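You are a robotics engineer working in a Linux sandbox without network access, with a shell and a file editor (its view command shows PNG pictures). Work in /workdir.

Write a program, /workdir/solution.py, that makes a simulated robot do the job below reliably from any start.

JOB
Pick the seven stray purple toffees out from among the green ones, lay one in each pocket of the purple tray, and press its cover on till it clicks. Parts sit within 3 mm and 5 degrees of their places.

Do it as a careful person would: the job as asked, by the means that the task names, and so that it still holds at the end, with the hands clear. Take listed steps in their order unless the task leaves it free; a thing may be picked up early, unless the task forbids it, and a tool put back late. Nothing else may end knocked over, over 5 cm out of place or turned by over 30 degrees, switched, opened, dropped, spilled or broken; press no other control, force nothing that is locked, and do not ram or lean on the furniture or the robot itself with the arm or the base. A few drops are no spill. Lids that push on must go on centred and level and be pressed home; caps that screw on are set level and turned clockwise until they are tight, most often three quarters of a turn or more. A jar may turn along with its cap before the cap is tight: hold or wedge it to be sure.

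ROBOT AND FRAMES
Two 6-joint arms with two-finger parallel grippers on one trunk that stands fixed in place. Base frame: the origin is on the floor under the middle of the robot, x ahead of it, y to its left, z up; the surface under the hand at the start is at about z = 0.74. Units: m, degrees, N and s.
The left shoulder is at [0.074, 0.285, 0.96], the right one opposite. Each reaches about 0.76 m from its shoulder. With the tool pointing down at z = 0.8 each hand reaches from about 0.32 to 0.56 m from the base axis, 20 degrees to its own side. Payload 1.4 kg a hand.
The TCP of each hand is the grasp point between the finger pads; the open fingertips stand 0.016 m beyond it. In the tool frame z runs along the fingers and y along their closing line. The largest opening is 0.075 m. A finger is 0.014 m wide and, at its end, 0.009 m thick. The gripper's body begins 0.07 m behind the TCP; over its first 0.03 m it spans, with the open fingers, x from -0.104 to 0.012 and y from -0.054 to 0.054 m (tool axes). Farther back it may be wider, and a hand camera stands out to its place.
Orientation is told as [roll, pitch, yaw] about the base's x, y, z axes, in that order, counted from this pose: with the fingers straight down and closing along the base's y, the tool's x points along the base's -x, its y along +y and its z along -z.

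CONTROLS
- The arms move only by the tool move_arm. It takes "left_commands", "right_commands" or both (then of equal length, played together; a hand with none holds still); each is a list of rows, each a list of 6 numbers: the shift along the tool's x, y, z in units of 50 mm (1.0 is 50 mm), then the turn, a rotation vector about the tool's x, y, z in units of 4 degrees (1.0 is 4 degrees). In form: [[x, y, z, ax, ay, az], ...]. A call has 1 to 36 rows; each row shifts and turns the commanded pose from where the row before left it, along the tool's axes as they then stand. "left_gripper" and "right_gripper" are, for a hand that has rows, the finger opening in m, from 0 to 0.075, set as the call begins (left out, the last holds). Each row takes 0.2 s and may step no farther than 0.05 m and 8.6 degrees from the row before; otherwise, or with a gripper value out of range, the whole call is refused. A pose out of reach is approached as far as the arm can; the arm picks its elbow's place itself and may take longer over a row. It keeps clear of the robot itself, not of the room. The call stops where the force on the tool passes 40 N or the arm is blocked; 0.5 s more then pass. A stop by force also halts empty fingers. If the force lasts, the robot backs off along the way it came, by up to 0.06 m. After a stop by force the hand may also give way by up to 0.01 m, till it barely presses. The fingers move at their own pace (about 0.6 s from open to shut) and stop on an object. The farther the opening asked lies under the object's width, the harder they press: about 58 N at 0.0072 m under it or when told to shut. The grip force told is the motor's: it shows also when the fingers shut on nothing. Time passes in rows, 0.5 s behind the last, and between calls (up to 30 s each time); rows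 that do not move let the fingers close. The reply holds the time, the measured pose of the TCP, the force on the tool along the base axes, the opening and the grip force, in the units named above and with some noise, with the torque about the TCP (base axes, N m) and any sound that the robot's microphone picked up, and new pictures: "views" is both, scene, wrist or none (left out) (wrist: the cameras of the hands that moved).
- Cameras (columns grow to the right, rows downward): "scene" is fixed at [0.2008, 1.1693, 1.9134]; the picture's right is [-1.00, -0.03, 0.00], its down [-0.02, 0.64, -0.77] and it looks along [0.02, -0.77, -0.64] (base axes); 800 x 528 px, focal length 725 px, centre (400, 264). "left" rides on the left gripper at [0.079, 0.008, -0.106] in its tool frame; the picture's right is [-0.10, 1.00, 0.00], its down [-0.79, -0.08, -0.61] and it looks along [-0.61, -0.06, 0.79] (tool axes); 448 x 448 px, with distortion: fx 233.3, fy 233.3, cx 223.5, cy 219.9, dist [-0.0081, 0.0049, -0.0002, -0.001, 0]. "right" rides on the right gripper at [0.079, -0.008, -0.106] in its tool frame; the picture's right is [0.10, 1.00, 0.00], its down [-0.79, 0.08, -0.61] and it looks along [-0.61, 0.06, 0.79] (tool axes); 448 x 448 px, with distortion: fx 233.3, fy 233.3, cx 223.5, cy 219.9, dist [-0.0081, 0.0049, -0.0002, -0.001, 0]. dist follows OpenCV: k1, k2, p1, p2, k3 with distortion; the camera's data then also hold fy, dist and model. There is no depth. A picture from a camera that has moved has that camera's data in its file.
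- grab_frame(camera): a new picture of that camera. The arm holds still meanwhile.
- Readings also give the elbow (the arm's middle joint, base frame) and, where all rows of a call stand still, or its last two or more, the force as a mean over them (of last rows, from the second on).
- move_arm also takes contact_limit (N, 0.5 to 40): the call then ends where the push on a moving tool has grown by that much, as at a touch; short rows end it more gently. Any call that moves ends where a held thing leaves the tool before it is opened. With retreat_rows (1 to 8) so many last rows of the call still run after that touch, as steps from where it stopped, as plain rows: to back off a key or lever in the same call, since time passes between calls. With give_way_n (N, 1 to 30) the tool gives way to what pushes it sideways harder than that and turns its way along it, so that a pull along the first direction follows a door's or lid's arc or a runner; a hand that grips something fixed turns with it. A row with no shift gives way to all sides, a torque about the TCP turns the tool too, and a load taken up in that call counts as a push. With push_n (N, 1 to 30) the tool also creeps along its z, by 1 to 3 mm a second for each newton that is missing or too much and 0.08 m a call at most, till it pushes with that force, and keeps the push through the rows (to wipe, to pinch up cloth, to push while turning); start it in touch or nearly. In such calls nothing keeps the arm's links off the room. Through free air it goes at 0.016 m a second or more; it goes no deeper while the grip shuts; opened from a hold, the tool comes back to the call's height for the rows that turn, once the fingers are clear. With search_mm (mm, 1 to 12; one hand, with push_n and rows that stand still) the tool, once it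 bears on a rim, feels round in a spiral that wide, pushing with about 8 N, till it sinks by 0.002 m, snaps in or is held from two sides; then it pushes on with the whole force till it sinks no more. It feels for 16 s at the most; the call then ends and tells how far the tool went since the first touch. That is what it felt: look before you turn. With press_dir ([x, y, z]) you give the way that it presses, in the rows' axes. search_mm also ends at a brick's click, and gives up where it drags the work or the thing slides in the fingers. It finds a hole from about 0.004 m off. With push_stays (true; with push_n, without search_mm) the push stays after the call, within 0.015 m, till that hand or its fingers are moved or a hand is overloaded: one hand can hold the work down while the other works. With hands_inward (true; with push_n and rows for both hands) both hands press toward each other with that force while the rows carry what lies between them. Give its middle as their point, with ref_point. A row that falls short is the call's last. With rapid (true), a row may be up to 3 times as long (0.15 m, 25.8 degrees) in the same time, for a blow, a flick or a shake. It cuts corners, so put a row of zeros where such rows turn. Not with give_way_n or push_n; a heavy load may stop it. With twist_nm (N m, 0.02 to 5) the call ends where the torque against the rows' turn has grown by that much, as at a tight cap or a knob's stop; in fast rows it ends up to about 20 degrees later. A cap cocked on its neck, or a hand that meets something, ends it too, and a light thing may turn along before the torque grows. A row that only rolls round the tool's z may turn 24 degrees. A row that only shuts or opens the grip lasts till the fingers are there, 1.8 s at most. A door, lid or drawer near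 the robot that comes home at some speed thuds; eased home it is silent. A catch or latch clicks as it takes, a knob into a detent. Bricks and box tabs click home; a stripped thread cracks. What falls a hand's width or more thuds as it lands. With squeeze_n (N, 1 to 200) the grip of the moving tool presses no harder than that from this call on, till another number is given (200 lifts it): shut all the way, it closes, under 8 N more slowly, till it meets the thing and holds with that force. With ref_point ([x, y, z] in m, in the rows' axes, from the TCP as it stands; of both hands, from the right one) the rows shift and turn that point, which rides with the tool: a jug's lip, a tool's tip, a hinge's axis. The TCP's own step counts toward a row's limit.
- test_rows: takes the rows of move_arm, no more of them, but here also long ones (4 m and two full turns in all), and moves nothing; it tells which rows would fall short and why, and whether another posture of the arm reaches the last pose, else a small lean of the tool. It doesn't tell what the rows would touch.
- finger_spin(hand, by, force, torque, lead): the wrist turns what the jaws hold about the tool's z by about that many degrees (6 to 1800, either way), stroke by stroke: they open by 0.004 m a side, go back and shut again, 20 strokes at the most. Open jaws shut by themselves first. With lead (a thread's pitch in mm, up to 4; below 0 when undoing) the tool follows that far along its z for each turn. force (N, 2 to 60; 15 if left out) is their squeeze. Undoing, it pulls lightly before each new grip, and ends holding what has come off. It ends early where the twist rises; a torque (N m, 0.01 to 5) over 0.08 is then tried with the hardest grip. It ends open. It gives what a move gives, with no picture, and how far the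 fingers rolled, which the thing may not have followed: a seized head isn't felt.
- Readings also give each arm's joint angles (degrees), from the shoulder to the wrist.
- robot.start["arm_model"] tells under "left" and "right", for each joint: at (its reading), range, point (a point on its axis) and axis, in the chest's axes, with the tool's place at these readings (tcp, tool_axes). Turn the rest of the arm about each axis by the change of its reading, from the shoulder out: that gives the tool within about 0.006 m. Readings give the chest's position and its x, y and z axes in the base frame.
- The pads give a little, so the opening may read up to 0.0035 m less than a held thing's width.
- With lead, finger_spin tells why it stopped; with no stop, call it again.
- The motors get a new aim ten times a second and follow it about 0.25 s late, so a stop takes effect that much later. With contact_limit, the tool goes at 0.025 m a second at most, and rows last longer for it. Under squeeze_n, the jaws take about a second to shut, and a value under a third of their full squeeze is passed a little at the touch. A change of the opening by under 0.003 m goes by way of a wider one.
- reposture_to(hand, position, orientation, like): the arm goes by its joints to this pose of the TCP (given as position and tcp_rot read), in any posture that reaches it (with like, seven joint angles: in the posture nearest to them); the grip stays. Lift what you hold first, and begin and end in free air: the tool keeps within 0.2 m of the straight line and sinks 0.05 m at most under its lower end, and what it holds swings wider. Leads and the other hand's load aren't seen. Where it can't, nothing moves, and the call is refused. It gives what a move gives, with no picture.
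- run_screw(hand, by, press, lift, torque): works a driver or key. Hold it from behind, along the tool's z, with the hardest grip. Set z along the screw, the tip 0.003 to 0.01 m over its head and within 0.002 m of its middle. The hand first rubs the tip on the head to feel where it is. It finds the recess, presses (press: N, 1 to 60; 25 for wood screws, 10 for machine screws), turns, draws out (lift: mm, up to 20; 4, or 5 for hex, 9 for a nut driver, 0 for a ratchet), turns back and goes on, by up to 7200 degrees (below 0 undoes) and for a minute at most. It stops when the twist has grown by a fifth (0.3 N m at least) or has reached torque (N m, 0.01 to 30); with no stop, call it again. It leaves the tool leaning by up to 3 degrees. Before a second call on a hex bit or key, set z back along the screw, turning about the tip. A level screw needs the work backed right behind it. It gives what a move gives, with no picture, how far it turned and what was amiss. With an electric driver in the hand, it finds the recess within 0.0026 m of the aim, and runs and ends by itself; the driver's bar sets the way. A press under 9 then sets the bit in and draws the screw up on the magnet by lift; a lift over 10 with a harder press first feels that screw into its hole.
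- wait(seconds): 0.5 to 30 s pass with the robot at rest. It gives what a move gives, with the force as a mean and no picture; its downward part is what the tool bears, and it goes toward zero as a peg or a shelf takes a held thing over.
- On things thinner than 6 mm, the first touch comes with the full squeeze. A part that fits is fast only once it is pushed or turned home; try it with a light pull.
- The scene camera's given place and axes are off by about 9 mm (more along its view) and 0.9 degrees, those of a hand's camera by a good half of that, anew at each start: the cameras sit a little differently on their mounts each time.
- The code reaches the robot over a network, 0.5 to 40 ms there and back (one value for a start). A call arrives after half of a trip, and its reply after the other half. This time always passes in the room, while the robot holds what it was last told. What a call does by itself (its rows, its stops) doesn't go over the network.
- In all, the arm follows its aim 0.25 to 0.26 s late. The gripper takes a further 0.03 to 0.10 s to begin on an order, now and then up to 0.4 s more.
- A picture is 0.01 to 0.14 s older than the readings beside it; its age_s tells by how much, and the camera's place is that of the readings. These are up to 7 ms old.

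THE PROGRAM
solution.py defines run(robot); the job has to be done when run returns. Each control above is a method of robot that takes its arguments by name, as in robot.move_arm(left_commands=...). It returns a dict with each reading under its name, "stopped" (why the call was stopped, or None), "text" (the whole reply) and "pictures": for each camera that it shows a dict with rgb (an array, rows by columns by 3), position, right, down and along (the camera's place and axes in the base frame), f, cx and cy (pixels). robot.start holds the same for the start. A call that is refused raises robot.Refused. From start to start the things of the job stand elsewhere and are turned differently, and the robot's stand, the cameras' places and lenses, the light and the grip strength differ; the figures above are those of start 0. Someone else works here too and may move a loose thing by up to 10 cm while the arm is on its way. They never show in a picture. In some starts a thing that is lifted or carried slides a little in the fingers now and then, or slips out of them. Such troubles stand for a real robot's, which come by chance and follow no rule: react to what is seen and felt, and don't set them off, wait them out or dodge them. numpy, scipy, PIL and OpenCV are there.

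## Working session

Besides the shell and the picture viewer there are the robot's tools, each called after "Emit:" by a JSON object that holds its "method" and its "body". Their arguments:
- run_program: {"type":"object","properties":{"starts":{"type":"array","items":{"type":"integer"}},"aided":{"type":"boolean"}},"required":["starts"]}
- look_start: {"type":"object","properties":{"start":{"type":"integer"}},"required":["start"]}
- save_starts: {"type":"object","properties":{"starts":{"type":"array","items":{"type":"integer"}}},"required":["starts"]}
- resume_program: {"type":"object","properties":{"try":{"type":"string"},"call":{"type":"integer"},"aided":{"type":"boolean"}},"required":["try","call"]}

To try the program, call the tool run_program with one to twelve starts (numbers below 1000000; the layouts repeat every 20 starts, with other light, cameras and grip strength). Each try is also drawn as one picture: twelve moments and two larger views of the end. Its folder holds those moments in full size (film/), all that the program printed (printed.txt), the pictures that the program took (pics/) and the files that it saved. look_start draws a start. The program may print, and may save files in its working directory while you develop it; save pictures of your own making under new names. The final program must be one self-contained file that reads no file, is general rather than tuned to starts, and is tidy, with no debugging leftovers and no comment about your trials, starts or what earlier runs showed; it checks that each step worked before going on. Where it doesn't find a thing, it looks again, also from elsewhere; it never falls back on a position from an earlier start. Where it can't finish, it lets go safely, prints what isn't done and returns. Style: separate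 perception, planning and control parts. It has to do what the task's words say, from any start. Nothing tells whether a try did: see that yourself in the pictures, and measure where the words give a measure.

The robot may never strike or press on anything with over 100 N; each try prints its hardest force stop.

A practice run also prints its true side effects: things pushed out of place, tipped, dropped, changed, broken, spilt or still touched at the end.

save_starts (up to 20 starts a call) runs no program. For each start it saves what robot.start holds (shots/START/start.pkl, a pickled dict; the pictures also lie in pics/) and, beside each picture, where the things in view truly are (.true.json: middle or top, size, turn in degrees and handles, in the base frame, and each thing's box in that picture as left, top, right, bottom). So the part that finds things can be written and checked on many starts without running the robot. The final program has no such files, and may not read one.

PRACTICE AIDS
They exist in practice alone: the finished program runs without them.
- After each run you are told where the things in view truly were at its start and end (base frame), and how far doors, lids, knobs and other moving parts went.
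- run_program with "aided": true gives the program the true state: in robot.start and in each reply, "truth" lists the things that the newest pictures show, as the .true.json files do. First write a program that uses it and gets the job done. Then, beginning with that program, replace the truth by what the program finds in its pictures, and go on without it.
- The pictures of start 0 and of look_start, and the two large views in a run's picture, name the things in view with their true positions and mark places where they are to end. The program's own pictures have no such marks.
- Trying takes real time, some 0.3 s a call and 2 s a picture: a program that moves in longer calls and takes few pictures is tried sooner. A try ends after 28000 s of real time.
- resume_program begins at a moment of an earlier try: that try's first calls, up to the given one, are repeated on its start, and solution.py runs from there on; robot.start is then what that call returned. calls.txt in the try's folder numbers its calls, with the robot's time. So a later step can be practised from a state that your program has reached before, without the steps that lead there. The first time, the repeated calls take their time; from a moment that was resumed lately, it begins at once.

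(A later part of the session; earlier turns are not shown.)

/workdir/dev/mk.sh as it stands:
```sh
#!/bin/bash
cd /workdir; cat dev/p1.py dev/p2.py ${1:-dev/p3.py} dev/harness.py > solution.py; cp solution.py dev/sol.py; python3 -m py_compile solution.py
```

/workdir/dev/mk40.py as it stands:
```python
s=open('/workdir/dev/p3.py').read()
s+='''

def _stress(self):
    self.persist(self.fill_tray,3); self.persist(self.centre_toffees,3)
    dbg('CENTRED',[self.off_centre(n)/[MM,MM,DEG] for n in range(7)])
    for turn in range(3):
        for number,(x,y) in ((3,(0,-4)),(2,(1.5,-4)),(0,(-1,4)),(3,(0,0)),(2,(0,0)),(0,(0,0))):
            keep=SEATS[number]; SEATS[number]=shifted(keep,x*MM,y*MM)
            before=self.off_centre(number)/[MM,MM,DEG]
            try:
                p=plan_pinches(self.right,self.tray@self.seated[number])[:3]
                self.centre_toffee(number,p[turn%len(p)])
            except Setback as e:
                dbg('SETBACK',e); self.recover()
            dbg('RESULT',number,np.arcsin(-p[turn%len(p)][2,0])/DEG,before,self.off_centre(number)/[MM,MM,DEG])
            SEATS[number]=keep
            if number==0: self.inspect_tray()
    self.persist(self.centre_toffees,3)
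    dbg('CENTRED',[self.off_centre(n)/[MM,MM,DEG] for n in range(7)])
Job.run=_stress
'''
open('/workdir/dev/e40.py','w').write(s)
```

```bash
cd /workdir; sed -n 380,730p dev/p3.py
```

```text
                print("Trying again:", setback)
                self.right.rise(max(0.835 - self.right.pose()[2, 3], 0), look=False)
                self.locate_tray()
        return step()

    def put_in_pocket(self):
        """Hold the toffee level over a pocket with the fingertips just clear of the deck, and let go."""
        hand, load = self.right, self.right.load
        pocket = need(best_place(hand, load.tool, self.pockets(), RELEASE_OPENING), "no empty pocket is within reach")
        place = inverse(self.tray) @ pocket
        number = min(self.empty, key=lambda number: apart(SEATS[number], place))

        def aim(extra=0.0):
            tool = self.aim_at_tray(place, 0)
            lowest = finger_points(tool, 2 * TOFFEE_HALF[0])[:, 2].min()
            return shifted(tool, z=max(TABLE_Z + DECK_H + 2 * MM - lowest, 2 * MM) + extra)

        def lined_up(tolerance):
            def test(off):
                misfit = self.misfit(place, np.array([(0, 0, 0), (0, TOFFEE_HALF[1], 0)]))
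                turned = np.abs(misfit[1] - misfit[0]).max() / TOFFEE_HALF[1]
                return np.abs(misfit[0, :2]).max() < tolerance and turned < 1.5 * DEG and abs(off[2, 3]) < 2 * tolerance
            return test

        stage = shifted(pocket @ load.tool, z=60 * MM)
        hand.swing(shifted(stage, x=max(25 * MM - hand.past_plate(stage), 0)))
        hand.go(aim(18 * MM), step=0.015)
        hand.steer(lambda: aim(8 * MM), lined_up(2 * MM), tries=3)
        check(hand.steer(aim, lined_up(1 * MM), tries=5) or hand.steer(aim, lined_up(1.6 * MM), tries=5),
              "the hand won't settle over the pocket")
        dbg('misfit', self.misfit(place, np.zeros(3)) / MM, 'way', yaw_of(place) / DEG, 'lean', np.arcsin(-load.tool[2, 0]) / DEG, 'tips', (finger_points(hand.pose(), 0.031)[:, 2].min() - 0.754) / MM)
        hand.grip(hand.read("width") + 6 * MM)
        hand.load = None
        self.empty.remove(number)
        self.follow_tray()
        dbg('RELEASED', number)
        landed = self.follow_seated(number)
        hand.rise(LIFT, look=False)
        check(landed, "a toffee doesn't show in its pocket")

    def fill_pocket(self, toffee, most):
        """Take the toffee to an empty pocket with the right hand; False if every way costs more than most."""
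        hand = self.right
        move = can_grip(hand, self.bins[hand] @ toffee) and self.plan(hand, toffee, self.pockets(), most)
        if move:
            self.pick(hand, move)
            self.deliver(self.put_in_pocket)
            self.note_success()
        return bool(move)

    def bring_nearer(self, hand, toffee, most):
        """Lay the toffee on a clear place where the right hand can grip it well; False if the hand can't."""
        def has_room(tool):
            return (seen.room(finger_points(tool, RELEASE_OPENING)) > -1 * MM
                    and seen.clears_stand(body_points(tool, RELEASE_OPENING)))

        if not can_grip(hand, self.bin_for(hand) @ toffee):
            return False
        seen = self.look_into_bin(hand)
        places = clear_places(seen, self.right, self.bins[self.right], self.pockets())
        dbg('places', [(round(c), (p[:2, 3] / MM).round().astype(int).tolist(), round(yaw_of(p) / DEG)) for c, p in places])
        places = [(cost, seen.bin @ place) for cost, place in places]
        move = places and self.plan(hand, toffee, places, 2 * most, has_room=has_room)
        if not move:
            return False
        self.pick(hand, move)
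        self.lay_in_bin(hand, inverse(seen.bin) @ move.place)
        self.note_success()
        return True

    def lay_in_bin(self, hand, place):
        """Lay the held toffee on the place, after a look at it past the toffee."""
        above = shifted(self.bins[hand] @ place @ hand.load.tool, z=LIFT + 4 * MM)
        away = flattened(above @ pose(FINGERS_DOWN))[:2, 0]
        lookouts = [shifted(above, *away * way * MM, up * MM) for way, up in ((55, 5), (40, 25), (25, 50))]
        lookouts = [tool for tool in lookouts if hand.reaches(tool, RELEASE_OPENING) and hand.past_plate(tool) > 0]
        hand.swing(lookouts[0] if lookouts else above)
        self.check_hold(hand)
        check(self.follow_bin(hand, 30 * MM), "the bin has moved")
        place = self.bins[hand] @ place
        if lookouts:
            place = roomiest_place_near(place, Surroundings(hand.eye, self.bins[hand], self.tray, place[:3, 3], 0.07))
            hand.go(shifted(place @ hand.load.tool, z=LIFT), look=False)
        self.set_down(hand, place @ hand.load.tool)
        self.loose.append(inverse(self.bins[hand]) @ place)

    def slide(self, hand, draw):
        """Press the fingertips on a thing and draw it along."""
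        hand.go(shifted(draw.tool, z=12 * MM), look=False)
        hand.nudge(gap(hand.pose(), shifted(draw.tool, z=-4.5 * MM)), step=0.005, look=False)
        hand.draw(draw.shift)
        hand.rise(LIFT, look=False)

    def slide_free(self, hand, toffee, anyhow):
        """Draw the toffee to where it is better to grip, with the fingertips on its back; False if the hand can't."""
        if not presses_on(hand, self.bin_for(hand) @ toffee):
            return False
        seen, hands = self.examine(hand, toffee), (self.right, self.left)
        draw = plan_slide(hand, seen, hands, np.inf if anyhow else grip_cost(seen.toffee, seen, hands))
        dbg('slide', hand.side, draw and draw.shift / MM)
        if draw is None:
            return False
        hand.swing(shifted(draw.tool, z=LIFT), opening=SLIDING_OPENING)
        found = follow_toffee(hand.eye, self.wrapper, seen.toffee)
        check(found is not None or hand.past_plate(hand.pose()) < 0, "a toffee is gone")
        found = seen.toffee if found is None else flattened(found)
        self.slide(hand, draw._replace(tool=found @ inverse(seen.toffee) @ draw.tool))
        self.loose.append(inverse(seen.bin) @ shifted(found, *draw.shift))
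        return True

    def turns_had(self, toffee):
        return sum(apart(toffee, other) < 35 * MM for other in self.tried)

    def move_on(self, toffee):
        """Take the toffee one step towards a pocket. One that is hard to grip waits until the easy ones are gone."""
        def grips(most):
            direct = [partial(self.fill_pocket, toffee, most)]
            by_stages = [partial(self.bring_nearer, hand, toffee, most) for hand in (self.left, self.right)]
            return direct + by_stages if turn % 2 else by_stages + direct

        turn = self.turns_had(toffee)
        self.tried.append(toffee)
        slides = [partial(self.slide_free, hand, toffee, turn % 3 == 0) for hand in (self.right, self.left)]
        if turn > 0:
            steps = slides + grips(60) if turn % 3 == 0 else grips(24) + slides + grips(60)
            check(any(step() for step in steps), "there is no way to grip a toffee")
        elif not self.fill_pocket(toffee, 16):
            self.loose.append(toffee)

    def fill_tray(self):
        """Bring loose toffees to the tray until a look shows one in every pocket."""
        for _ in range(4):
            on_tray = self.inspect_tray()
            if len(self.seated) == len(SEATS):
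                return
            if not on_tray:
                self.draw_tray_out()
            self.survey(on_tray)
            self.draw_bin_out()
            for _ in range(20):
                if self.loose and self.empty:
                    self.loose.sort(key=lambda toffee: (self.turns_had(toffee), self.right.arm.distance(
                        (self.bins[self.right] @ toffee)[:3, 3])))
                    dbg('NEXT', (self.bins[self.right] @ self.loose[0])[:3, 3] / MM, yaw_of(self.bins[self.right] @ self.loose[0]) / DEG, self.turns_had(self.loose[0]))
                    self.move_on(self.loose.pop(0))
        raise Setback("the tray doesn't get full")

    def off_centre(self, number):
        """A seated toffee's shift across and along its pocket, and its turn."""
        off = inverse(SEATS[number]) @ self.seated[number]
        return np.r_[off[:2, 3], wrap(yaw_of(off), np.pi)]

    def askew(self, shift, turn):
        return [number for number in self.seated
                if np.linalg.norm(self.off_centre(number)[:2]) > shift or abs(self.off_centre(number)[2]) > turn]

    def centre_toffee(self, number, pinch):
        """Pinch a seated toffee lightly and shift it to the middle of its pocket."""
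        hand = self.right
        seat = max(both_ways(SEATS[number]), key=lambda way: way[:3, 0] @ self.seated[number][:3, 0])

        def toffee():
            self.follow_tray()
            check(self.follow_seated(number), "a toffee is gone")
            return self.tray @ self.seated[number]

        def astride(height):
            """The fingers on both sides of the toffee, a little towards the pocket's middle to spare its neighbours."""
            there = toffee()
            across = np.clip(-0.4 * (inverse(seat) @ self.seated[number])[0, 3], -1 * MM, 1 * MM)
            return shifted(there @ pose(pos=(across, 0, 0)) @ pinch, z=height)

        def centred(height):
            hold = inverse(toffee()) @ hand.pose()
            hold[2, 3] = pinch[2, 3] + height
            return self.tray @ seat @ hold

        dbg('CENTRE', number, np.arcsin(-pinch[2, 0]) / DEG, pinch[:3, 3] / MM)
        hand.swing(shifted(self.tray @ self.seated[number] @ pinch, z=45 * MM), opening=PINCH_OPENING)
        hand.go(astride(14 * MM), step=0.015)
        hand.steer(partial(astride, 8 * MM), within(3 * MM, 1 * MM, 2 * MM, 2 * DEG), tries=5)
        for height in np.array([0, -1.5, -3]) * MM:
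            hand.steer(partial(astride, height), within(3 * MM, 1.5 * MM, 0.8 * MM, 2 * DEG), tries=5)
            hand.grip(25 * MM, rest=6, squeeze_n=3)
            firm = hand.read("width") > FIRM_PINCH
            dbg('PINCH', height / MM, hand.read("width") / MM)
            if firm:
                hand.steer(partial(centred, height), within(0.7 * MM, 0.9 * MM, 3 * MM, 2 * DEG), tries=6)
            hand.grip(PINCH_OPENING, rest=4)
            if firm:
                break
        toffee()
        hand.rise(LIFT, look=False)

    def centre_toffees(self):
        """Centre the toffees round by round, each time with another pinch and a little less strictly."""
        for turn, shift in enumerate(np.array([1.8, 2, 2.2, 2.4, 2.5, 2.6, 2.6, 2.6]) * MM):
            self.fill_tray()
            askew = self.askew(shift, 3.5 * DEG)
            if not askew:
                return
            for number in askew:
                pinches = plan_pinches(self.right, self.tray @ self.seated[number])[:3]
                if pinches:
                    self.centre_toffee(number, pinches[turn % len(pinches)])
        self.fill_tray()

    # The cover

    def search_cover(self):
        """Look for the cover beyond the tray, then on the tray, then farther round."""
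        tray_x, tray_y = self.tray[:2, 3]
        for x, y in ((0.52, tray_y), (tray_x, tray_y), (0.4, tray_y), (0.52, tray_y + 0.17), (0.6, tray_y),
                     (0.35, tray_y + 0.25)):
            if self.look_at(self.right, (x, y, TABLE_Z + HANDLE_H), 0.24, rise=0.33):
                cover = find_cover(self.right.eye, (x, y), 0.2)
                if cover is not None:
                    return flattened(cover)
        return None

    def locate_cover(self):
        return need(self.search_cover(), "the cover is not to be seen")

    def grip_cover(self, cover, grip):
        hand = self.right

        def above(height):
            """With the fingers down at the handle, too little of the cover may show to follow it."""
            nonlocal cover
            found = follow_cover(hand.eye, cover)
            check(found is not None or height == 0, "the cover has moved")
            cover = cover if found is None else found
            return shifted(flattened(cover) @ grip.tool, z=height)

        hand.swing(shifted(cover @ grip.tool, z=38 * MM), opening=grip.opening)
        check(hand.steer(lambda: above(27 * MM), within(4 * MM, 3 * MM, 5 * MM, 2.5 * DEG)), "the hand won't settle")
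        hand.nudge(gap(hand.pose(), flattened(cover) @ grip.tool), step=0.01)
        hand.steer(lambda: above(0), within(2 * MM, 2 * MM, 2 * MM, 1.5 * DEG), tries=4)
        hand.grip(0, rest=6, squeeze_n=45)
        check(hand.holds(), "the grip missed the handle")
        above(0)
        hand.load = Load(inverse(cover) @ hand.pose(), hand.reading())

    def bring_cover_nearer(self, cover):
        hand = self.right
        move = need(plan_cover_relay(hand, cover, self.tray, self.bins[hand]), "the cover is out of reach")
        dbg('cover relay', gap(cover, move.place) / ([MM] * 3 + [DEG] * 3), move.grip.opening, np.arcsin(-move.grip.tool[2, 0]) / DEG)
        self.grip_cover(cover, move.grip)
        tool = move.place @ inverse(cover) @ hand.pose()
        hand.rise(10 * MM, look=False)
        check(hand.holds(), "the load slipped out")
        self.set_down(hand, tool)

    def take_cover(self):
        """Grip the cover across its handle and lift it, after bringing it nearer if need be."""
        for _ in range(4):
            cover = self.locate_cover()
            grip = min(closing_grips(self.right, cover, self.tray), key=lambda grip: grip.cost, default=None)
            if grip is not None:
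                self.grip_cover(cover, grip)
                self.right.rise(COVER_LIFT)
                return self.check_hold(self.right)
            self.bring_cover_nearer(cover)
        raise Setback("the cover is out of reach")

    def press_cover_on(self):
        """Line the cover up over the tray, and push it down in small steps until it clicks."""
        hand, homes = self.right, [(0, shifted(self.tray, z=COVER_HOME_H))]
        home = need(best_place(hand, hand.load.tool, homes, 30 * MM), "the tray is out of reach")
        place = inverse(self.tray) @ home

        def lined_up(height, tolerance, _):
            off = self.misfit(place, COVER_RIM)
            return np.abs(off[:, :2]).max() < tolerance and np.abs(off[:, 2] - height).max() < 3 * MM

        hand.swing(shifted(home @ hand.load.tool, z=55 * MM))
        hand.go(self.aim_at_tray(place, 26 * MM))
        for height, tolerance in np.array([(16, 1.2), (11, 1.2), (11, 1.6)]) * MM:
            hand.steer(partial(self.aim_at_tray, place, height), partial(lined_up, height, tolerance), tries=4)
        hand.sounds.clear()
        hand.nudge(gap(hand.pose(), shifted(self.tray @ place @ hand.load.tool, z=2 * MM)), step=0.004)
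        pushes = 0
        while not any("snap" in sound or "click" in sound for sound in hand.sounds):
            check(pushes < 9, "the cover didn't click")
            self.aim_at_tray(place, 0)
            dbg('off', self.misfit(place, COVER_RIM).ravel() / MM)
            highest = self.misfit(place, COVER_RIM)[:, 2].max()
            check(pushes < 2 or highest < 7 * MM, "the cover has caught on the tray's edge")
            hand.nudge((0, 0, -4 * MM, 0, 0, 0))
            pushes += 1
        hand.nudge((0, 0, -4 * MM, 0, 0, 0), look=False)
        hand.rise(-1 * MM, look=False)
        self.release(hand)

    def sees_cover_on(self):
        """Look at the tray, from elsewhere too if the cover doesn't show on it at once."""
        self.look_at(self.right, self.tray[:3, 3], 0.27, leans=(-10, 0, 10))
        tray = follow_tray(self.right.eye, self.tray)
        if cover_sits_on(self.right.eye, self.tray if tray is None else tray):
            return True
        with suppress(Setback):
            self.locate_tray()
        return cover_sits_on(self.right.eye, self.tray)

    def close_tray(self):
        self.take_cover()
        self.deliver(self.press_cover_on)
        if not self.sees_cover_on():
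            cover = self.search_cover()
            check(cover is None or apart(cover, self.tray) < 20 * MM, "the cover has come off")
            print("The cover has clicked, but no picture shows clearly that it still sits on the tray.")

    # The whole job

    def persist(self, step, tries):
        """Do the step, and after a setback begin it anew, so many times while no further pocket gets filled.

        A fit that breaks down on a poor picture counts as a setback too.
        """
        left, most_seated = tries, len(self.seated)
        while left > 0:
            try:
                step()
                return True
            except (Setback, ValueError) as setback:
                print("Trying again:", setback)
                with suppress(Setback):
                    self.recover()
            left = tries if len(self.seated) > most_seated else left - 1
            most_seated = max(most_seated, len(self.seated))
        return False

    def run(self):
        full = (self.persist(self.fill_tray, 10)
                and (self.persist(self.centre_toffees, 3) or self.persist(self.fill_tray, 4)))
        if not full:
            print("Not done:", len(SEATS) - len(self.seated), "pockets lack a toffee, and the cover is off.")
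        elif not self.persist(self.close_tray, 6):
            print("Not done: the cover is not pressed on.")
        elif self.askew(3 * MM, 5 * DEG):
            print("Not done: the cover is on, but", len(self.askew(3 * MM, 5 * DEG)), "toffees may lie off centre.")
        else:
            print("Done.")


def run(robot):
    Job(robot).run()
```

```bash
cd /workdir; cat dev/p2.py | sed -n 1,300p
```

```text
# ------------------------------------------------------------------ planning

LIFT = 64 * MM              # takes a toffee from the bin's floor over its rim
COVER_LIFT = 56 * MM        # takes the cover over the bin's rim
TIP_ABOVE_BASE = 3.5 * MM   # how far the fingertips stay above a toffee's underside
CAMERA_TO_BASE = 99 * MM    # how near a hand's camera may come to the axis of its arm's base
LEAST_ELBOW = 38 * DEG      # a straighter arm swings, and misjudges forces
RELEASE_OPENING, PINCH_OPENING, SLIDING_OPENING = 37 * MM, 35.5 * MM, 12 * MM
FIRM_PINCH = 29.6 * MM      # a narrower pinch sits too high on a toffee's rounded back
HOOK_SLACK = 11 * MM        # how far short of an edge the fingers come down to draw it
LONGEST_TRAY_DRAW, LONGEST_BIN_DRAW = 32 * MM, 37 * MM      # how far they may be drawn out from under the plate

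# The tool's pose in the thing's frame as it grips, and as it comes down, which is tilted next to a wall.
Grip = namedtuple("Grip", "tool entry opening cost")
Move = namedtuple("Move", "cost thing grip place")
Draw = namedtuple("Draw", "tool shift")


class Kinematics:
    """The arm's joints as the robot describes them."""

    def __init__(self, start, side):
        model = start["arm_model"][side]
        self.used = [i for i, axis in enumerate(model["axis"]) if np.any(axis)]
        chest = pose(np.array(start["chest axes"]).T, start["chest position"])
        self.at = np.array(model["at"])[self.used] * DEG
        self.limits = np.array(model["range"])[self.used] * DEG + (3 * DEG, -3 * DEG)
        self.limits[2, 0] = max(self.limits[2, 0], LEAST_ELBOW)
        self.points = transform(chest, np.array(model["point"])[self.used])
        axes = np.array(model["axis"])[self.used] @ chest[:3, :3].T
        self.axes = axes / np.linalg.norm(axes, axis=1)[:, None]
        self.tool = chest @ pose(orthonormal(np.array(model["tool_axes"]).T), model["tcp"])

    def bearing(self, pos):
        return np.arctan2(pos[1] - self.points[0, 1], pos[0] - self.points[0, 0])

    def distance(self, pos):
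        return np.linalg.norm(pos[:2] - self.points[0, :2])

    def forward(self, joints):
        frame, points, axes = np.eye(4), [], []
        for turn, point, axis in zip(rotation(self.axes * (joints - self.at)[:, None]), self.points, self.axes):
            points.append(transform(frame, point))
            axes.append(frame[:3, :3] @ axis)
            frame = frame @ pose(turn, point - turn @ point)
        frame = frame @ self.tool
        return frame, np.vstack([np.cross(axes, frame[:3, 3] - points).T, np.transpose(axes)])

    def solve(self, goal):
        """Joint angles that reach the goal with some room to spare, or None."""
        bearing = self.bearing(goal[:3, 3])
        roll = wrap(bearing - yaw_of(goal @ pose(FINGERS_DOWN)))
        if abs(roll) > np.abs(self.limits[5]).max() + 15 * DEG:
            return None
        joints = np.array([bearing * np.sign(self.axes[0, 2]), 0.6, 1.7, 0.9, np.pi / 2,
                           roll * np.sign(self.axes[5] @ self.tool[:3, 2])])
        weight = np.array([1, 1, 1, 0.2, 0.2, 0.2])
        for _ in range(14):
            joints = np.clip(joints, *self.limits.T)
            frame, jac = self.forward(joints)
            error, jac = weight * gap(frame, goal), jac * weight[:, None]
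            if np.linalg.norm(error) < 2e-5:
                return joints
            step = np.linalg.solve(jac.T @ jac + 1e-5 * np.eye(6), jac.T @ error)
            joints = joints + step * min(1, 0.5 / np.abs(step).max())
        return None


def body_points(tool, opening):
    """The outer corners of the gripper and its camera."""
    jaw = opening / 2 / MM
    corners = ((7, jaw + 18, 0), (12, max(jaw + 26, 35), -70), (-60, max(jaw + 26, 45), -70), (-104, 36, -70),
               (29, 10, -90), (88, 15, -100), (95, 15, -112), (101, 15, -124))
    return transform(tool, np.array([(x, side * y, z) for side in (-1, 1) for x, y, z in corners]) * MM)


def clears_plate(tool, opening):
    """Whether the hand keeps clear of the robot's own plate, with some room for steering."""
    corners = body_points(tool, opening)
    return not np.any((corners[:, 0] < PLATE_X + 7 * MM) & (corners[:, 2] < PLATE_Z + 4 * MM))


def grip_on(heading, lean, tip_height, along=0.0):
    """The tool's pose in a thing's frame, along being towards the side away from the camera.

    tip_height is how far the fingers' lowest corner stays above the thing's origin.
    """
    drop = FINGER_REACH * np.cos(lean) + FINGER_HALF_WIDTH * abs(np.sin(lean))
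    offset = along - 10 * MM * np.sin(lean)
    return tool_pose((offset * np.cos(heading), offset * np.sin(heading), tip_height + drop), heading, lean)


FINGER_EDGES = np.array([(x, y, z) for first, last, thickness, z in FINGER_STEPS
                         for x in np.linspace(first, last, (last - first) // 7 + 1) for y in (0, thickness)]) * MM


def finger_points(tool, opening):
    """Points on the fingers' lower edges."""
    one = FINGER_EDGES + (0, opening / 2, 0)
    return transform(tool, np.vstack([one, one * (1, -1, 1)]))


def entries(heading, lean, along):
    """One grip on a toffee with all the ways to come down to it: narrower, or tilted about the lower fingertip."""
    tool = grip_on(heading * DEG, lean * DEG, TIP_ABOVE_BASE - TOFFEE_HALF[2], along * MM)
    cost = 0.2 * abs(lean + 8) + 0.3 * max(lean - 8, 0) + 0.6 * max(lean - 16, 0) + 0.15 * abs(along)
    grips = []
    for tilt, (opening, tightness) in product((0, 5, -5, 9, -9, 14, -14), ((42, 0), (38, 2), (35.5, 5))):
        pivot = pose(pos=(0, np.sign(tilt) * opening / 2 * MM, FINGER_REACH))
        entry = tool @ pivot @ pose(rotation([tilt * DEG, 0, 0])) @ inverse(pivot)
        lowest = finger_points(entry, opening * MM)[:, 2].min() + TOFFEE_HALF[2]
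        entry = shifted(entry, z=max(2 * MM - lowest, 0)) if tilt else tool
        grips.append(Grip(tool, entry, opening * MM, cost + tightness + 0.35 * abs(tilt) + (tilt != 0)))
    return grips


GRIPS = [entries(*choice) for choice in product((90, -90), (-10, -5, -15, 0, 8, 16, 24), (0, -5, 5, -10, 10, -15, 15))]
GRIP_FINGERS = np.array([[finger_points(grip.entry, grip.opening) for grip in row] for row in GRIPS])
GRIP_COSTS = np.array([[grip.cost for grip in row] for row in GRIPS])


def ranked_grips(toffee, surroundings, wanted_room=5 * MM):
    """Grips whose fingers fit between walls and neighbours, best first. A neighbour gives way to a light touch."""
    fingers = transform(toffee, GRIP_FINGERS)
    wall, neighbour = surroundings.from_walls(fingers), surroundings.from_toffees(fingers) + 2 * MM
    costs = GRIP_COSTS + (2 * np.maximum(wanted_room - wall, 0) + 1.5 * np.maximum(wanted_room - neighbour, 0)) / MM
    costs[np.minimum(wall, neighbour) < 0.5 * MM] = np.inf
    grips = [row[cost.argmin()]._replace(cost=cost.min()) for row, cost in zip(GRIPS, costs) if cost.min() < np.inf]
    return sorted((grip for grip in grips if surroundings.clears_stand(body_points(toffee @ grip.entry, grip.opening))),
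                  key=lambda grip: grip.cost)


def can_take(hand, toffee, grip):
    return hand.can_work_at(toffee @ grip.entry, grip.opening) and (
        grip.entry is grip.tool or hand.can_work_at(toffee @ grip.tool, 35 * MM))


def can_grip(hand, toffee):
    """Whether the hand could grip the toffee if it lay alone."""
    return any(can_take(hand, toffee, row[0]) for row in GRIPS)


def ranked_places(hand, tool, places):
    """The places (cost, pose), turned either way, best first. A camera near the plate or facing it costs more."""
    def awkward(goal):
        return 0.6 * max(8 * MM - hand.past_plate(goal), 0) / MM + abs(yaw_of(goal @ pose(FINGERS_DOWN))) / (90 * DEG)

    ways = [(cost + awkward(way @ tool), way) for cost, place in places for way in both_ways(place)]
    return sorted(ways, key=lambda pair: pair[0])


def plan_move(hand, toffee, grips, places, has_room=lambda tool: True):
    """The cheapest way to take the toffee to one of the places, which are given as (cost, pose); or None."""
    best, least = None, np.inf
    for grip in sorted(grips, key=lambda grip: grip.cost):
        ways = ranked_places(hand, grip.tool, places) if grip.cost < least else []
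        if ways and grip.cost + ways[0][0] < least and can_take(hand, toffee, grip):
            for cost, way in ways:
                goal = way @ grip.tool
                if grip.cost + cost < least and has_room(goal) and hand.can_work_at(goal, RELEASE_OPENING):
                    best, least = Move(grip.cost + cost, toffee, grip, way), grip.cost + cost
    return best


def best_place(hand, tool, places, opening):
    """The cheapest of the places that the hand can take its load to, or None."""
    for _, way in ranked_places(hand, tool, places):
        if hand.reaches(way @ tool, opening) and hand.past_plate(way @ tool) > -10 * MM:
            return way
    return None


# Points on what a toffee covers, and on what it covers together with the fingers.
TOFFEE_FOOT = with_z(np.vstack([rectangle_points(TOFFEE_HALF[:2], 6 * MM, 1 * MM)[0], (0, 0), (0, 0.015), (0, -0.015)]))
LAYING_ROOM = np.vstack([TOFFEE_FOOT, with_z(rectangle_points(np.array([30, 14]) * MM, 7 * MM, 0)[0])])


def clear_places(surroundings, taker, takers_bin, pockets):
    """Places in the bin, in its frame, from which the taker can bring a toffee to a pocket; as (cost, pose)."""
    spots = np.array(list(product(range(-110, 111, 5), range(-85, 91, 5), (0,)))) * MM
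    scored = []
    for yaw in np.arange(0, 180, 15) * DEG:
        place = flat_pose(0, 0, LYING_Z - TABLE_Z, yaw)
        rooms = surroundings.room(transform(surroundings.bin, transform(place, LAYING_ROOM) + spots[:, None]))
        for spot, room in zip(spots[rooms > 0], rooms[rooms > 0]):
            distance = taker.arm.distance(transform(takers_bin, spot))
            scored.append((min(room, 12 * MM) - 0.03 * distance, shifted(place, *spot)))
    tried, places = [], []
    for _, place in sorted(scored, key=lambda pair: -pair[0]):
        if len(tried) < 14 and not any(coincide(place, other, 25.5 * MM, 40 * DEG) for other in tried):
            tried.append(place)
            grips = ranked_grips(surroundings.bin @ place, surroundings, 8 * MM)
            moves = [plan_move(taker, shifted(takers_bin @ place, x, y), grips, pockets)
                     for x, y in ((-0.008, 0), (0.008, 0.008))]
            if None not in moves:
                cramped = 8 * MM - surroundings.room(transform(surroundings.bin @ place, LAYING_ROOM))
                places.append((max(move.cost for move in moves) + max(cramped / MM, 0), place))
    return places


def roomiest_place_near(place, surroundings):
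    shifts = np.array(list(product(range(-16, 17, 2), range(-16, 17, 2), (0,)))) * MM
    rooms = np.minimum(surroundings.room(transform(place, LAYING_ROOM) + shifts[:, None]), 10 * MM)
    best = np.argmax(rooms - 0.15 * np.linalg.norm(shifts, axis=1))
    dbg('roomiest', shifts[best] / MM, rooms[best] / MM, rooms[len(rooms) // 2] / MM)
    return shifted(place, *shifts[best]) if rooms[best] > 0 else place


def presses_on(hand, toffee):
    """The poses in which the hand can set its fingertips on the toffee's back."""
    presses = [toffee @ grip_on(heading * DEG, lean * DEG, TOFFEE_HALF[2])
               for lean, heading in product((-10, 0, 10, 20), (0, 180, 90, -90))]
    return [press for press in presses
            if hand.reaches(press, SLIDING_OPENING) and hand.reaches(shifted(press, z=LIFT), SLIDING_OPENING)]


def grip_cost(toffee, surroundings, grippers, most=np.inf):
    """The cost of the best grip that one of the grippers can take on the toffee, but no more than most."""
    for grip in ranked_grips(toffee, surroundings, 7 * MM):
        if grip.cost < most and any(can_take(gripper, shifted(toffee, x=-4 * MM), grip) for gripper in grippers):
            return grip.cost
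    return most


def plan_slide(hand, surroundings, grippers, most):
    """A press on a toffee and a shift to where one of the grippers can take it, for less than most; or None."""
    def has_room(press):
        return (surroundings.from_walls(finger_points(press, SLIDING_OPENING)) > 1 * MM
                and surroundings.clears_stand(body_points(press, SLIDING_OPENING)))

    toffee, shifts = surroundings.toffee, []
    foot = transform(toffee, TOFFEE_FOOT)
    for shift in np.array(list(product(range(-42, 43, 7), range(-42, 43, 7), (0,)))) * MM:
        swept = foot + shift * np.array([0.33, 0.66, 1])[:, None, None]
        pushed = -surroundings.from_toffees(swept).min()
        if pushed < 8 * MM and surroundings.from_walls(swept[-1]) > 2 * MM and np.linalg.norm(shift) > 9 * MM:
            shifts.append((0.15 * np.linalg.norm(shift) / MM + max(pushed / MM + 2, 0), *shift[:2]))
    presses = [press for press in presses_on(hand, toffee)
               if has_room(press) and surroundings.from_toffees(finger_points(press, SLIDING_OPENING)) > -1.5 * MM]
    best = None
    for cost, x, y in sorted(shifts)[:40]:
        ends = (press for press in presses
                if has_room(shifted(press, x, y)) and hand.reaches(shifted(press, x, y), SLIDING_OPENING))
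        press = next(ends, None) if cost < most else None
        if press is not None:
            total = cost + grip_cost(shifted(toffee, x, y), surroundings, grippers, most)
            if total < most:
                best, most = Draw(press, np.array([x, y])), total
    return best


def clearance(frame, half, other, others_half):
    """The distance between two rectangles on the table."""
    border, others_border = (with_z(rectangle_points(size, 5 * MM, 0)[0]) for size in (half, others_half))
    return min(beyond(other, others_half, transform(frame, border)).min(),
               beyond(frame, half, transform(other, others_border)).min())


def free_run(frame, half, direction, wanted, cover):
    """How much of the wanted way a thing can be drawn before it meets the cover."""
    return next((way for way in np.arange(0, wanted, MM)
                 if clearance(shifted(frame, *direction * way), half, cover, COVER_HALF[:2]) < 5 * MM), wanted)


def plan_tray_draw(hand, tray, pockets, cover, wanted):
    """The shut fingers in the middle one of these pockets, and the shift with which they draw the tray forward."""
    pocket = min(pockets, key=lambda pocket: abs(pocket[1, 3] - tray[1, 3]) - 0.3 * pocket[0, 3])
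    pocket = max(both_ways(pocket), key=lambda way: way[0, 1])
    forward = pocket[:2, 1]
    way = free_run(tray, TRAY_HALF, forward, wanted, cover)
    along = POCKET_HALF[1] - FINGER_HALF_WIDTH - HOOK_SLACK
    for lean in (0, -5, -10):
        tool = pocket @ grip_on(90 * DEG, lean * DEG, 3 * MM - TOFFEE_HALF[2], along)
        if way > 4 * MM and hand.can_work_at(tool, 0):
            return Draw(tool, forward * way)
    return None


def plan_bin_draw(hand, bin_pose, cover, wanted):
    """The shut fingers inside the bin's far wall, and the shift with which they draw it forward."""
    forward = bin_pose[:2, 1]
    way = free_run(bin_pose, BIN_HALF, forward, wanted, cover)
    for x, lean, heading in product((0, 0.03, -0.03), (0, 10, 20), (0, 180)):
        spot = bin_pose @ pose(pos=(x, BIN_HALF[1] - BIN_WALL - FINGER_STEPS[1][2] * MM - HOOK_SLACK, 0))
        tool = spot @ grip_on(heading * DEG, lean * DEG, 28 * MM, -10 * MM)
        farthest = shifted(tool, *forward * (way + 2 * HOOK_SLACK))
        if way > 4 * MM and hand.can_work_at(tool, 0, 40 * MM) and hand.reaches(farthest, 0):
            return Draw(tool, forward * way)
    return None


def plan_pinches(hand, toffee):
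    """The tool's poses in a seated toffee's frame with the fingertips beside it, just over the deck; best first."""
    over_deck = DECK_H - POCKET_FLOOR_H - TOFFEE_HALF[2] + 1 * MM
    choices = ((-5, 0), (-10, 0), (0, 0), (-15, -2), (-20, -3), (-15, 3), (-20, 2), (-25, -2), (-25, 4), (8, 0))
    tools = [grip_on(heading * DEG, lean * DEG, over_deck, along * MM)
             for (lean, along), heading in product(choices, (90, -90))]
    return [tool for tool in tools
```

```bash
cd /workdir; cat dev/p2.py | sed -n 300,560p; ls runs | tail -30; grep -n "CENTRE" runs/030_start70/trace.txt | head -20
```

```text
    return [tool for tool in tools
            if hand.can_work_at(toffee @ tool, PINCH_OPENING, 30 * MM) and hand.past_plate(toffee @ tool) > 3 * MM]


def viewpoint(hand, target, distance, turns=(0, 25, 50, -25, 75, -50), leans=(0, 10, 20, 30), rise=0.4):
    """A pose that shows the target clear of the fingers and of the plate, or None.

    turns are from the arm's own direction, in degrees like the leans; rise is the
    tangent of the angle by which the target lies above the picture's middle.
    """
    ray = np.array([0, -rise, 1]) / np.hypot(rise, 1)
    bearing = hand.arm.bearing(target)
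    for turn, lean, farther in product(turns, leans, (0, 0.015, 0.03)):
        tool = tool_pose((0, 0, 0), bearing + np.sign(bearing) * turn * DEG, lean * DEG)
        tool[:3, 3] = target - transform(tool @ hand.eye.mount, ray * (distance + farther))
        camera = (tool @ hand.eye.mount)[:3, 3]
        past_plate = camera[0] + (target[0] - 0.035 - camera[0]) * (camera[2] - PLATE_Z) / (camera[2] - target[2])
        if past_plate > PLATE_X and tool[2, 3] > target[2] + 0.074 and hand.reaches(tool, 42 * MM):
            return tool
    return None


COVER_RIM = underside(COVER_HALF * (1, 1, 0))


def overhang(points, cover):
    """How far the points stand out towards the walls, beyond the cover and the room that is known to be free."""
    rim = transform(cover, COVER_RIM)
    return max(points[:, 0].max() - max(FREE_X, *rim[:, 0]), min(FREE_Y, *rim[:, 1]) - points[:, 1].min(), 0)


def cover_grips(hand, cover, leans, headings, lift, spare):
    """The grips on the handle, across it or over its ends, that the arm can take with so much reach to spare."""
    outward = rotation([0, 0, hand.arm.bearing(cover[:3, 3])]) @ (spare, 0, 0)
    for lean, heading in product(leans, headings):
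        tool = grip_on(heading * DEG, lean * DEG, 2 * COVER_HALF[2] + 4 * MM)
        opening = (36 if heading % 180 else 72) * MM
        if hand.can_work_at(shifted(cover @ tool, *outward), opening, lift):
            yield Grip(tool, tool, opening, overhang(body_points(cover @ tool, opening), cover))


def closing_grips(hand, cover, tray):
    """The grips across the handle with which the cover can be put on the tray."""
    home = [(0, shifted(tray, z=COVER_HOME_H))]
    for spare in (20 * MM, 4 * MM):
        for grip in cover_grips(hand, cover, (-8, 0, 6, 12, 18, 24), (90, -90), COVER_LIFT, spare):
            if best_place(hand, grip.tool, home, grip.opening) is not None:
                yield grip


def plan_cover_relay(hand, cover, tray, bin_pose):
    """A short move of the cover over the bare table to where there is a grip for putting it on, or None."""
    def has_room(place, room):
        return (clearance(place, COVER_HALF[:2], tray, TRAY_HALF) > room
                and clearance(place, COVER_HALF[:2], bin_pose, BIN_HALF) > room
                and overhang(transform(place, COVER_RIM), cover) < 2 * MM)

    def can_close_from(place):
        return all(any(closing_grips(hand, shifted(place, *outward[:, 0] * off), tray)) for off in (15 * MM, -10 * MM))

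    grips = sorted((grip for spare in (15 * MM, 0, -20 * MM) for headings in ((90, -90), (0, 180))
                    for grip in cover_grips(hand, cover, (0, 10, 20, 28, 36, 44), headings, 30 * MM, spare)),
                   key=lambda grip: grip.cost)
    outward = rotation([0, 0, hand.arm.bearing(cover[:3, 3])])
    ways = product((0, -30, -60, -90, -120, -150), (0, 30, -30, 60, -60), (0, 25, -25, 50, -50, 75, -75))
    for out, aside, turn in sorted(ways, key=np.linalg.norm) if grips else ():
        way = np.r_[outward @ (out * MM, aside * MM, 0), 0, 0, turn * DEG]
        place = moved(cover, way)
        if (all(has_room(moved(cover, way * share), room) for share, room in ((0.33, 0), (0.66, 3 * MM), (1, 10 * MM)))
                and can_close_from(place)):
            for grip in grips:
                if hand.can_work_at(place @ grip.tool, grip.opening, 30 * MM):
                    return Move(0, cover, grip, place)
    return None


# ------------------------------------------------------------------- control

STILL = [0.0] * 6


class Setback(Exception):
    """A step didn't work; the job is taken up again from a new look."""


@dataclass
class Load:
    """What a hand carries."""

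    tool: np.ndarray        # the tool's pose in the thing's frame
    taken_at: np.ndarray    # the tool's pose as it was read when it gripped
    first_print: np.ndarray = None      # a toffee's print as it looked then


def steps_to(start, end, step):
    """Evenly spaced poses on the straight way from start, which is left out, to end."""
    way = gap(start, end)
    count = int(max(np.linalg.norm(way[:3]) / step, np.linalg.norm(way[3:]) / (8 * DEG))) + 1
    return [moved(start, way * (i + 1) / count) for i in range(count)]


class Hand:
    """Moves one arm, in poses as its eye believes them to be."""

    def __init__(self, robot, side):
        self.robot, self.side = robot, side
        self.arm = Kinematics(robot.start, side)
        self.reply = robot.start
        self.command = self.reading()
        self.eye = Eye(inverse(self.reading()) @ View(robot.start["pictures"][side]).pose)
        self.interrupted = False    # the last move was cut short
        self.adrift = False         # after such a move, the command is only roughly known
        self.sounds = []
        self.load = None

    def read(self, name):
        return self.reply[self.side + "_" + name]

    def reading(self):
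        turn = Rotation.from_euler("xyz", self.read("tcp_rot"), degrees=True).as_matrix()
        return pose(turn @ FINGERS_DOWN, self.read("position"))

    def pose(self):
        return self.as_believed(self.reading())

    def holds(self):
        return self.read("width") > 8 * MM and self.read("grasp_force") > 4

    def as_believed(self, reading):
        return moved(reading, self.eye.offset(self.arm.bearing(reading[:3, 3])))

    def as_read(self, goal):
        return moved(goal, -self.eye.offset(self.arm.bearing(goal[:3, 3])))

    def reaches(self, goal, opening):
        command = self.as_read(goal)
        return (clears_plate(command, opening) and not self.off_the_base(command).any()
                and self.arm.solve(command) is not None)

    def off_the_base(self, command):
        """The level shift that keeps the camera clear of the arm's own base."""
        out = (command @ self.eye.mount)[:2, 3] - self.arm.points[0, :2]
        return out * max(CAMERA_TO_BASE / np.linalg.norm(out) - 1, 0)

    def past_plate(self, goal):
        """How far the camera would stand out beyond the plate's edge; behind it, the plate hides the work."""
        return (goal @ self.eye.mount)[0, 3] - PLATE_X

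    def can_work_at(self, goal, opening, lift=LIFT):
        return (self.past_plate(goal) > -3 * MM and self.reaches(goal, opening)
                and self.reaches(shifted(goal, z=lift), opening))

    def send(self, path, rest, **options):
        """Command the poses, then so many rows of rest. After a stop, the command is where the hand is."""
        steps = [inverse(before) @ after for before, after in zip([self.command] + path, path)]
        rows = [np.r_[step[:3, 3] / 0.05, rotvec(step[:3, :3]) / (4 * DEG)].tolist() for step in steps]
        try:
            self.reply = self.robot.move_arm(**{self.side + "_commands": rows + [STILL] * rest}, **options)
        except self.robot.Refused as refusal:
            raise Setback(f"a move was refused: {refusal}") from refusal
        self.sounds.append(str(self.reply.get("heard", "")))
        if self.reply["stopped"] or any("out of reach" in key for key in self.reply):
            self.command, self.interrupted, self.adrift = self.reading(), True, True
        elif path:
            self.command = path[-1]

    def play(self, path, opening=None, rest=0, look=True, **options):
        """Run through the commanded poses, wait for the soft arm to stop swinging, then take a picture."""
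        if opening is not None:
            options[self.side + "_gripper"] = float(np.clip(opening, 0, FULL_OPENING))
        self.interrupted = False
        self.send(path, rest, **options)
        for _ in range(5):
            before = self.reading()
            self.send([], 1, views="wrist" if look else "none")
            if np.linalg.norm(gap(before, self.reading())[:3]) < 0.7 * MM:
                break
        if look:
            reading = self.reading()
            self.eye.take(self.reply["pictures"][self.side], reading, self.arm.bearing(reading[:3, 3]))

    def straight(self, command, step=0.035, **options):
        self.follow(steps_to(self.command, command, step), **options)

    def follow(self, path, **options):
        while len(path) > 30:
            self.play(path[:30], **dict(options, look=False))
            if self.interrupted:
                return self.play([], **dict(options, rest=1))
            path = path[30:]
        self.play(path, **options)

    def go(self, goal, **options):
        self.straight(self.as_read(goal), **options)

    def nudge(self, six, **options):
        """Move the command by so much, which also works off the joints' friction."""
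        self.straight(moved(self.command, np.asarray(six, float)), **options)

    def rise(self, height, **options):
        self.straight(pose(self.command[:3, :3], self.command[:3, 3] * (1, 1, 0)
                           + (0, 0, self.reading()[2, 3] + height)), step=0.02, **options)

    def draw(self, shift, extra=0.0):
        """Move so far on the level against a friction that holds the soft arm back, then ease off."""
        at_ease = gap(self.reading(), self.command)
        goal = shifted(self.reading(), *shift * (1 + extra / np.linalg.norm(shift)))
        for attempt in range(10):
            rest, strain = gap(self.reading(), goal), gap(moved(self.reading(), at_ease), self.command)
            dbg('draw', rest / ([MM] * 3 + [DEG] * 3), strain[:3] / MM)
            if rest[:2] @ shift < 3.5 * MM * np.linalg.norm(shift) or np.linalg.norm(strain[:3]) > 50 * MM:
                break
            self.nudge(rest * (1 if attempt == 0 else 0.6), step=0.005, look=False)
        self.straight(moved(self.reading(), at_ease), step=0.005, look=False)

    def grip(self, opening, rest=3, **options):
        self.play([], opening=opening, rest=rest, **options)

    def swing(self, goal, **options):
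        """From free air, go by the joints, which keeps clear of their limits, and never dip below the ends."""
        if self.adrift:
            self.command, self.adrift = self.reading(), False
        command = self.as_read(goal)
        first = np.array(self.read("joint angles"))[self.arm.used] * DEG
        last = self.arm.solve(command)
        if last is None:
            return self.straight(command, **options)
        lowest = min(self.command[2, 3], command[2, 3])
        fine = [self.arm.forward(first + (last - first) * share)[0] for share in np.linspace(0, 1, 21)]
        ways = np.array([gap(a, b) for a, b in zip(fine, fine[1:])])
        count = int(20 * max(np.linalg.norm(ways[:, :3], axis=1).max() / 0.033,
                             np.linalg.norm(ways[:, 3:], axis=1).max() / (7 * DEG))) + 1
        path = [self.arm.forward(first + (last - first) * i / count)[0] for i in range(1, count)]
        path = [shifted(frame, *1.3 * self.off_the_base(frame), max(lowest - frame[2, 3], 0)) for frame in path]
        legs = zip([self.command] + path, path + [command])
        self.follow([frame for start, end in legs for frame in steps_to(start, end, 0.045)], **options)

    def steer(self, aim, good_enough, tries=7):
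        """Nudge towards the pose that aim() reads from the newest picture; True once it is there."""
        trailing = gap(self.reading(), self.command)[:3]
        for attempt in range(tries + 1):
            goal = aim()
            error = gap(self.pose(), goal)
            dbg('steer', error / ([MM] * 3 + [DEG] * 3))
            if good_enough(inverse(goal) @ self.pose()):
                return True
            held_back = np.linalg.norm(gap(self.reading(), self.command)[:3] - trailing) > 12 * MM
            if attempt == tries or held_back or (attempt > 1 and self.interrupted):
                return False
            self.nudge(error * (1 if np.linalg.norm(error[:3]) > 4 * MM else 0.8), step=0.008)
027_start7
027_start9
028_start40
028_start41
028_start43
028_start45
028_start47
028_start48
028_start49
028_start51
028_start53
028_start54
028_start56
028_start59
029_start61
029_start62
029_start63
029_start64
029_start66
029_start70
029_start72
029_start73
029_start75
029_start76
029_start77
029_start78
030_start62
030_start70
030_start75
030_start77
745:   # CENTRE 6
806:   # CENTRE 3
861:   # CENTRE 2
951:   # CENTRE 3
1034:   # CENTRE 2
1125:   # CENTRE 3
1196:   # CENTRE 3
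1287:   # CENTRE 3
```

```bash
cd /workdir; echo "030_start70 393" > dev/resume.txt; python3 dev/mk40.py; dev/mk.sh dev/e40.py; sed -n 735,750p runs/030_start70/trace.txt | cut -c1-220; sed -n 388,398p runs/030_start70/calls.txt | cut -c1-200
```

```text
   # POCKETS [] [0, 1, 2, 3, 4, 5, 6] []
   # toffee [ 219.03 -347.53  762.04] 86.14 0.78 None
   # print [-1.25 -2.    1.5 ] 0.93
   # toffee [ 225.7  -221.89  771.69] 88.6 0.64 [ 225.15 -217.57  758.     91.5 ]
   # toffee [ 223.71 -262.48  769.  ] 87.87 0.72 None
   # toffee [ 295.07 -326.09  760.46] 88.76 0.86 None
   # toffee [ 295.83 -284.52  764.1 ] 88.01 0.75 None
   # print [ 2.   -1.75 -0.75] 0.93
   # toffee [ 218.96 -306.2   757.96] 87.91 0.61 [ 218.9  -304.32  758.     89.25]
   # toffee [ 297.38 -241.56  761.83] 88.52 0.78 None
   # CENTRE 6
395 507.1 persist>centre_toffees>centre_toffee>swing r [0.2956, -0.3256, 0.8187] [0.5, 8.8, -0.6] F[1.7, -0.1, -0.7] w0.035 g0.0  
396 507.9 persist>centre_toffees>centre_toffee>swing r [0.2956, -0.3256, 0.8187] [0.5, 8.8, -0.6] F[0.1, 0.5, -0.6] w0.035 g0.1  
   # level match_tray 1 [ 255.57 -281.1   740.  ] -91.28 137 370 [ 0.99 -3.27 -4.96] True
   # print [ 0.5   0.   -0.75] 0.95
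   # OFFSET 6 [-1.75  1.01  0.  ]
388 496.1 s move_arm
389 497.6 s move_arm
390 498.4 s move_arm
391 499.1 s move_arm
392 502.0 s move_arm
393 502.7 s move_arm
394 506.4 s move_arm
395 507.1 s move_arm
396 507.9 s move_arm
397 509.9 s move_arm
398 510.6 s move_arm
```

Emit:
{"method": "resume_program", "body": {"try": "030_start70", "call": 393}}

```text
start 70: the program ran to its end; ended at 1487 s after 853 calls; force stops 0; side effects: none; picture: runs/031_start70/film.png
truly, at the start (base frame, m): tasting tray middle [0.23, -0.278, 0.747], turned -94.0 degrees; purple toffee middle [0.248, 0.109, 0.752], turned 178.0 degrees; purple toffee middle [0.259, -0.037, 0.752], turned 174.0 degrees; purple toffee middle [0.338, 0.159, 0.752], turned -5.0 degrees; purple toffee middle [0.333, 0.059, 0.752], turned 140.0 degrees; purple toffee middle [0.351, -0.078, 0.752], turned -77.0 degrees; purple toffee middle [0.409, 0.121, 0.752], turned 15.0 degrees; purple toffee middle [0.437, 0.01, 0.752], turned -171.0 degrees; tray cover middle [0.527, -0.282, 0.765], turned 6.0 degrees; stand post middle [0.293, 0.375, 0.795], turned -90.0 degrees; lollipop sign middle [0.385, 0.34, 0.807], turned -90.0 degrees; stand post middle [0.293, 0.305, 0.795], turned -90.0 degrees; parts holder middle [0.338, 0.34, 0.75], turned -90.0 degrees; stand base middle [0.318, 0.565, 0.753], turned -90.0 degrees; stand shelf middle [0.193, 0.565, 0.749], turned -90.0 degrees; green toffee middle [0.258, 0.166, 0.752], turned -83.0 degrees
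truly, at the end (base frame, m): tasting tray middle [0.261, -0.282, 0.747], turned -94.0 degrees; purple toffee middle [0.296, -0.283, 0.754], turned 86.0 degrees; purple toffee middle [0.294, -0.328, 0.754], turned 86.0 degrees; purple toffee middle [0.225, -0.257, 0.754], turned 87.0 degrees; purple toffee middle [0.301, -0.24, 0.754], turned 85.0 degrees; purple toffee middle [0.229, -0.213, 0.754], turned -94.0 degrees; purple toffee middle [0.222, -0.301, 0.754], turned 86.0 degrees; purple toffee middle [0.221, -0.345, 0.754], turned -94.0 degrees; tray cover middle [0.527, -0.282, 0.765], turned 6.0 degrees; stand post middle [0.293, 0.375, 0.795], turned -90.0 degrees; lollipop sign middle [0.385, 0.34, 0.807], turned -90.0 degrees; stand post middle [0.293, 0.305, 0.795], turned -90.0 degrees; green toffee middle [0.274, -0.099, 0.752], turned 105.0 degrees; parts holder middle [0.338, 0.34, 0.75], turned -90.0 degrees; green toffee middle [0.44, -0.086, 0.752], turned -88.0 degrees; stand base middle [0.318, 0.565, 0.753], turned -90.0 degrees
```

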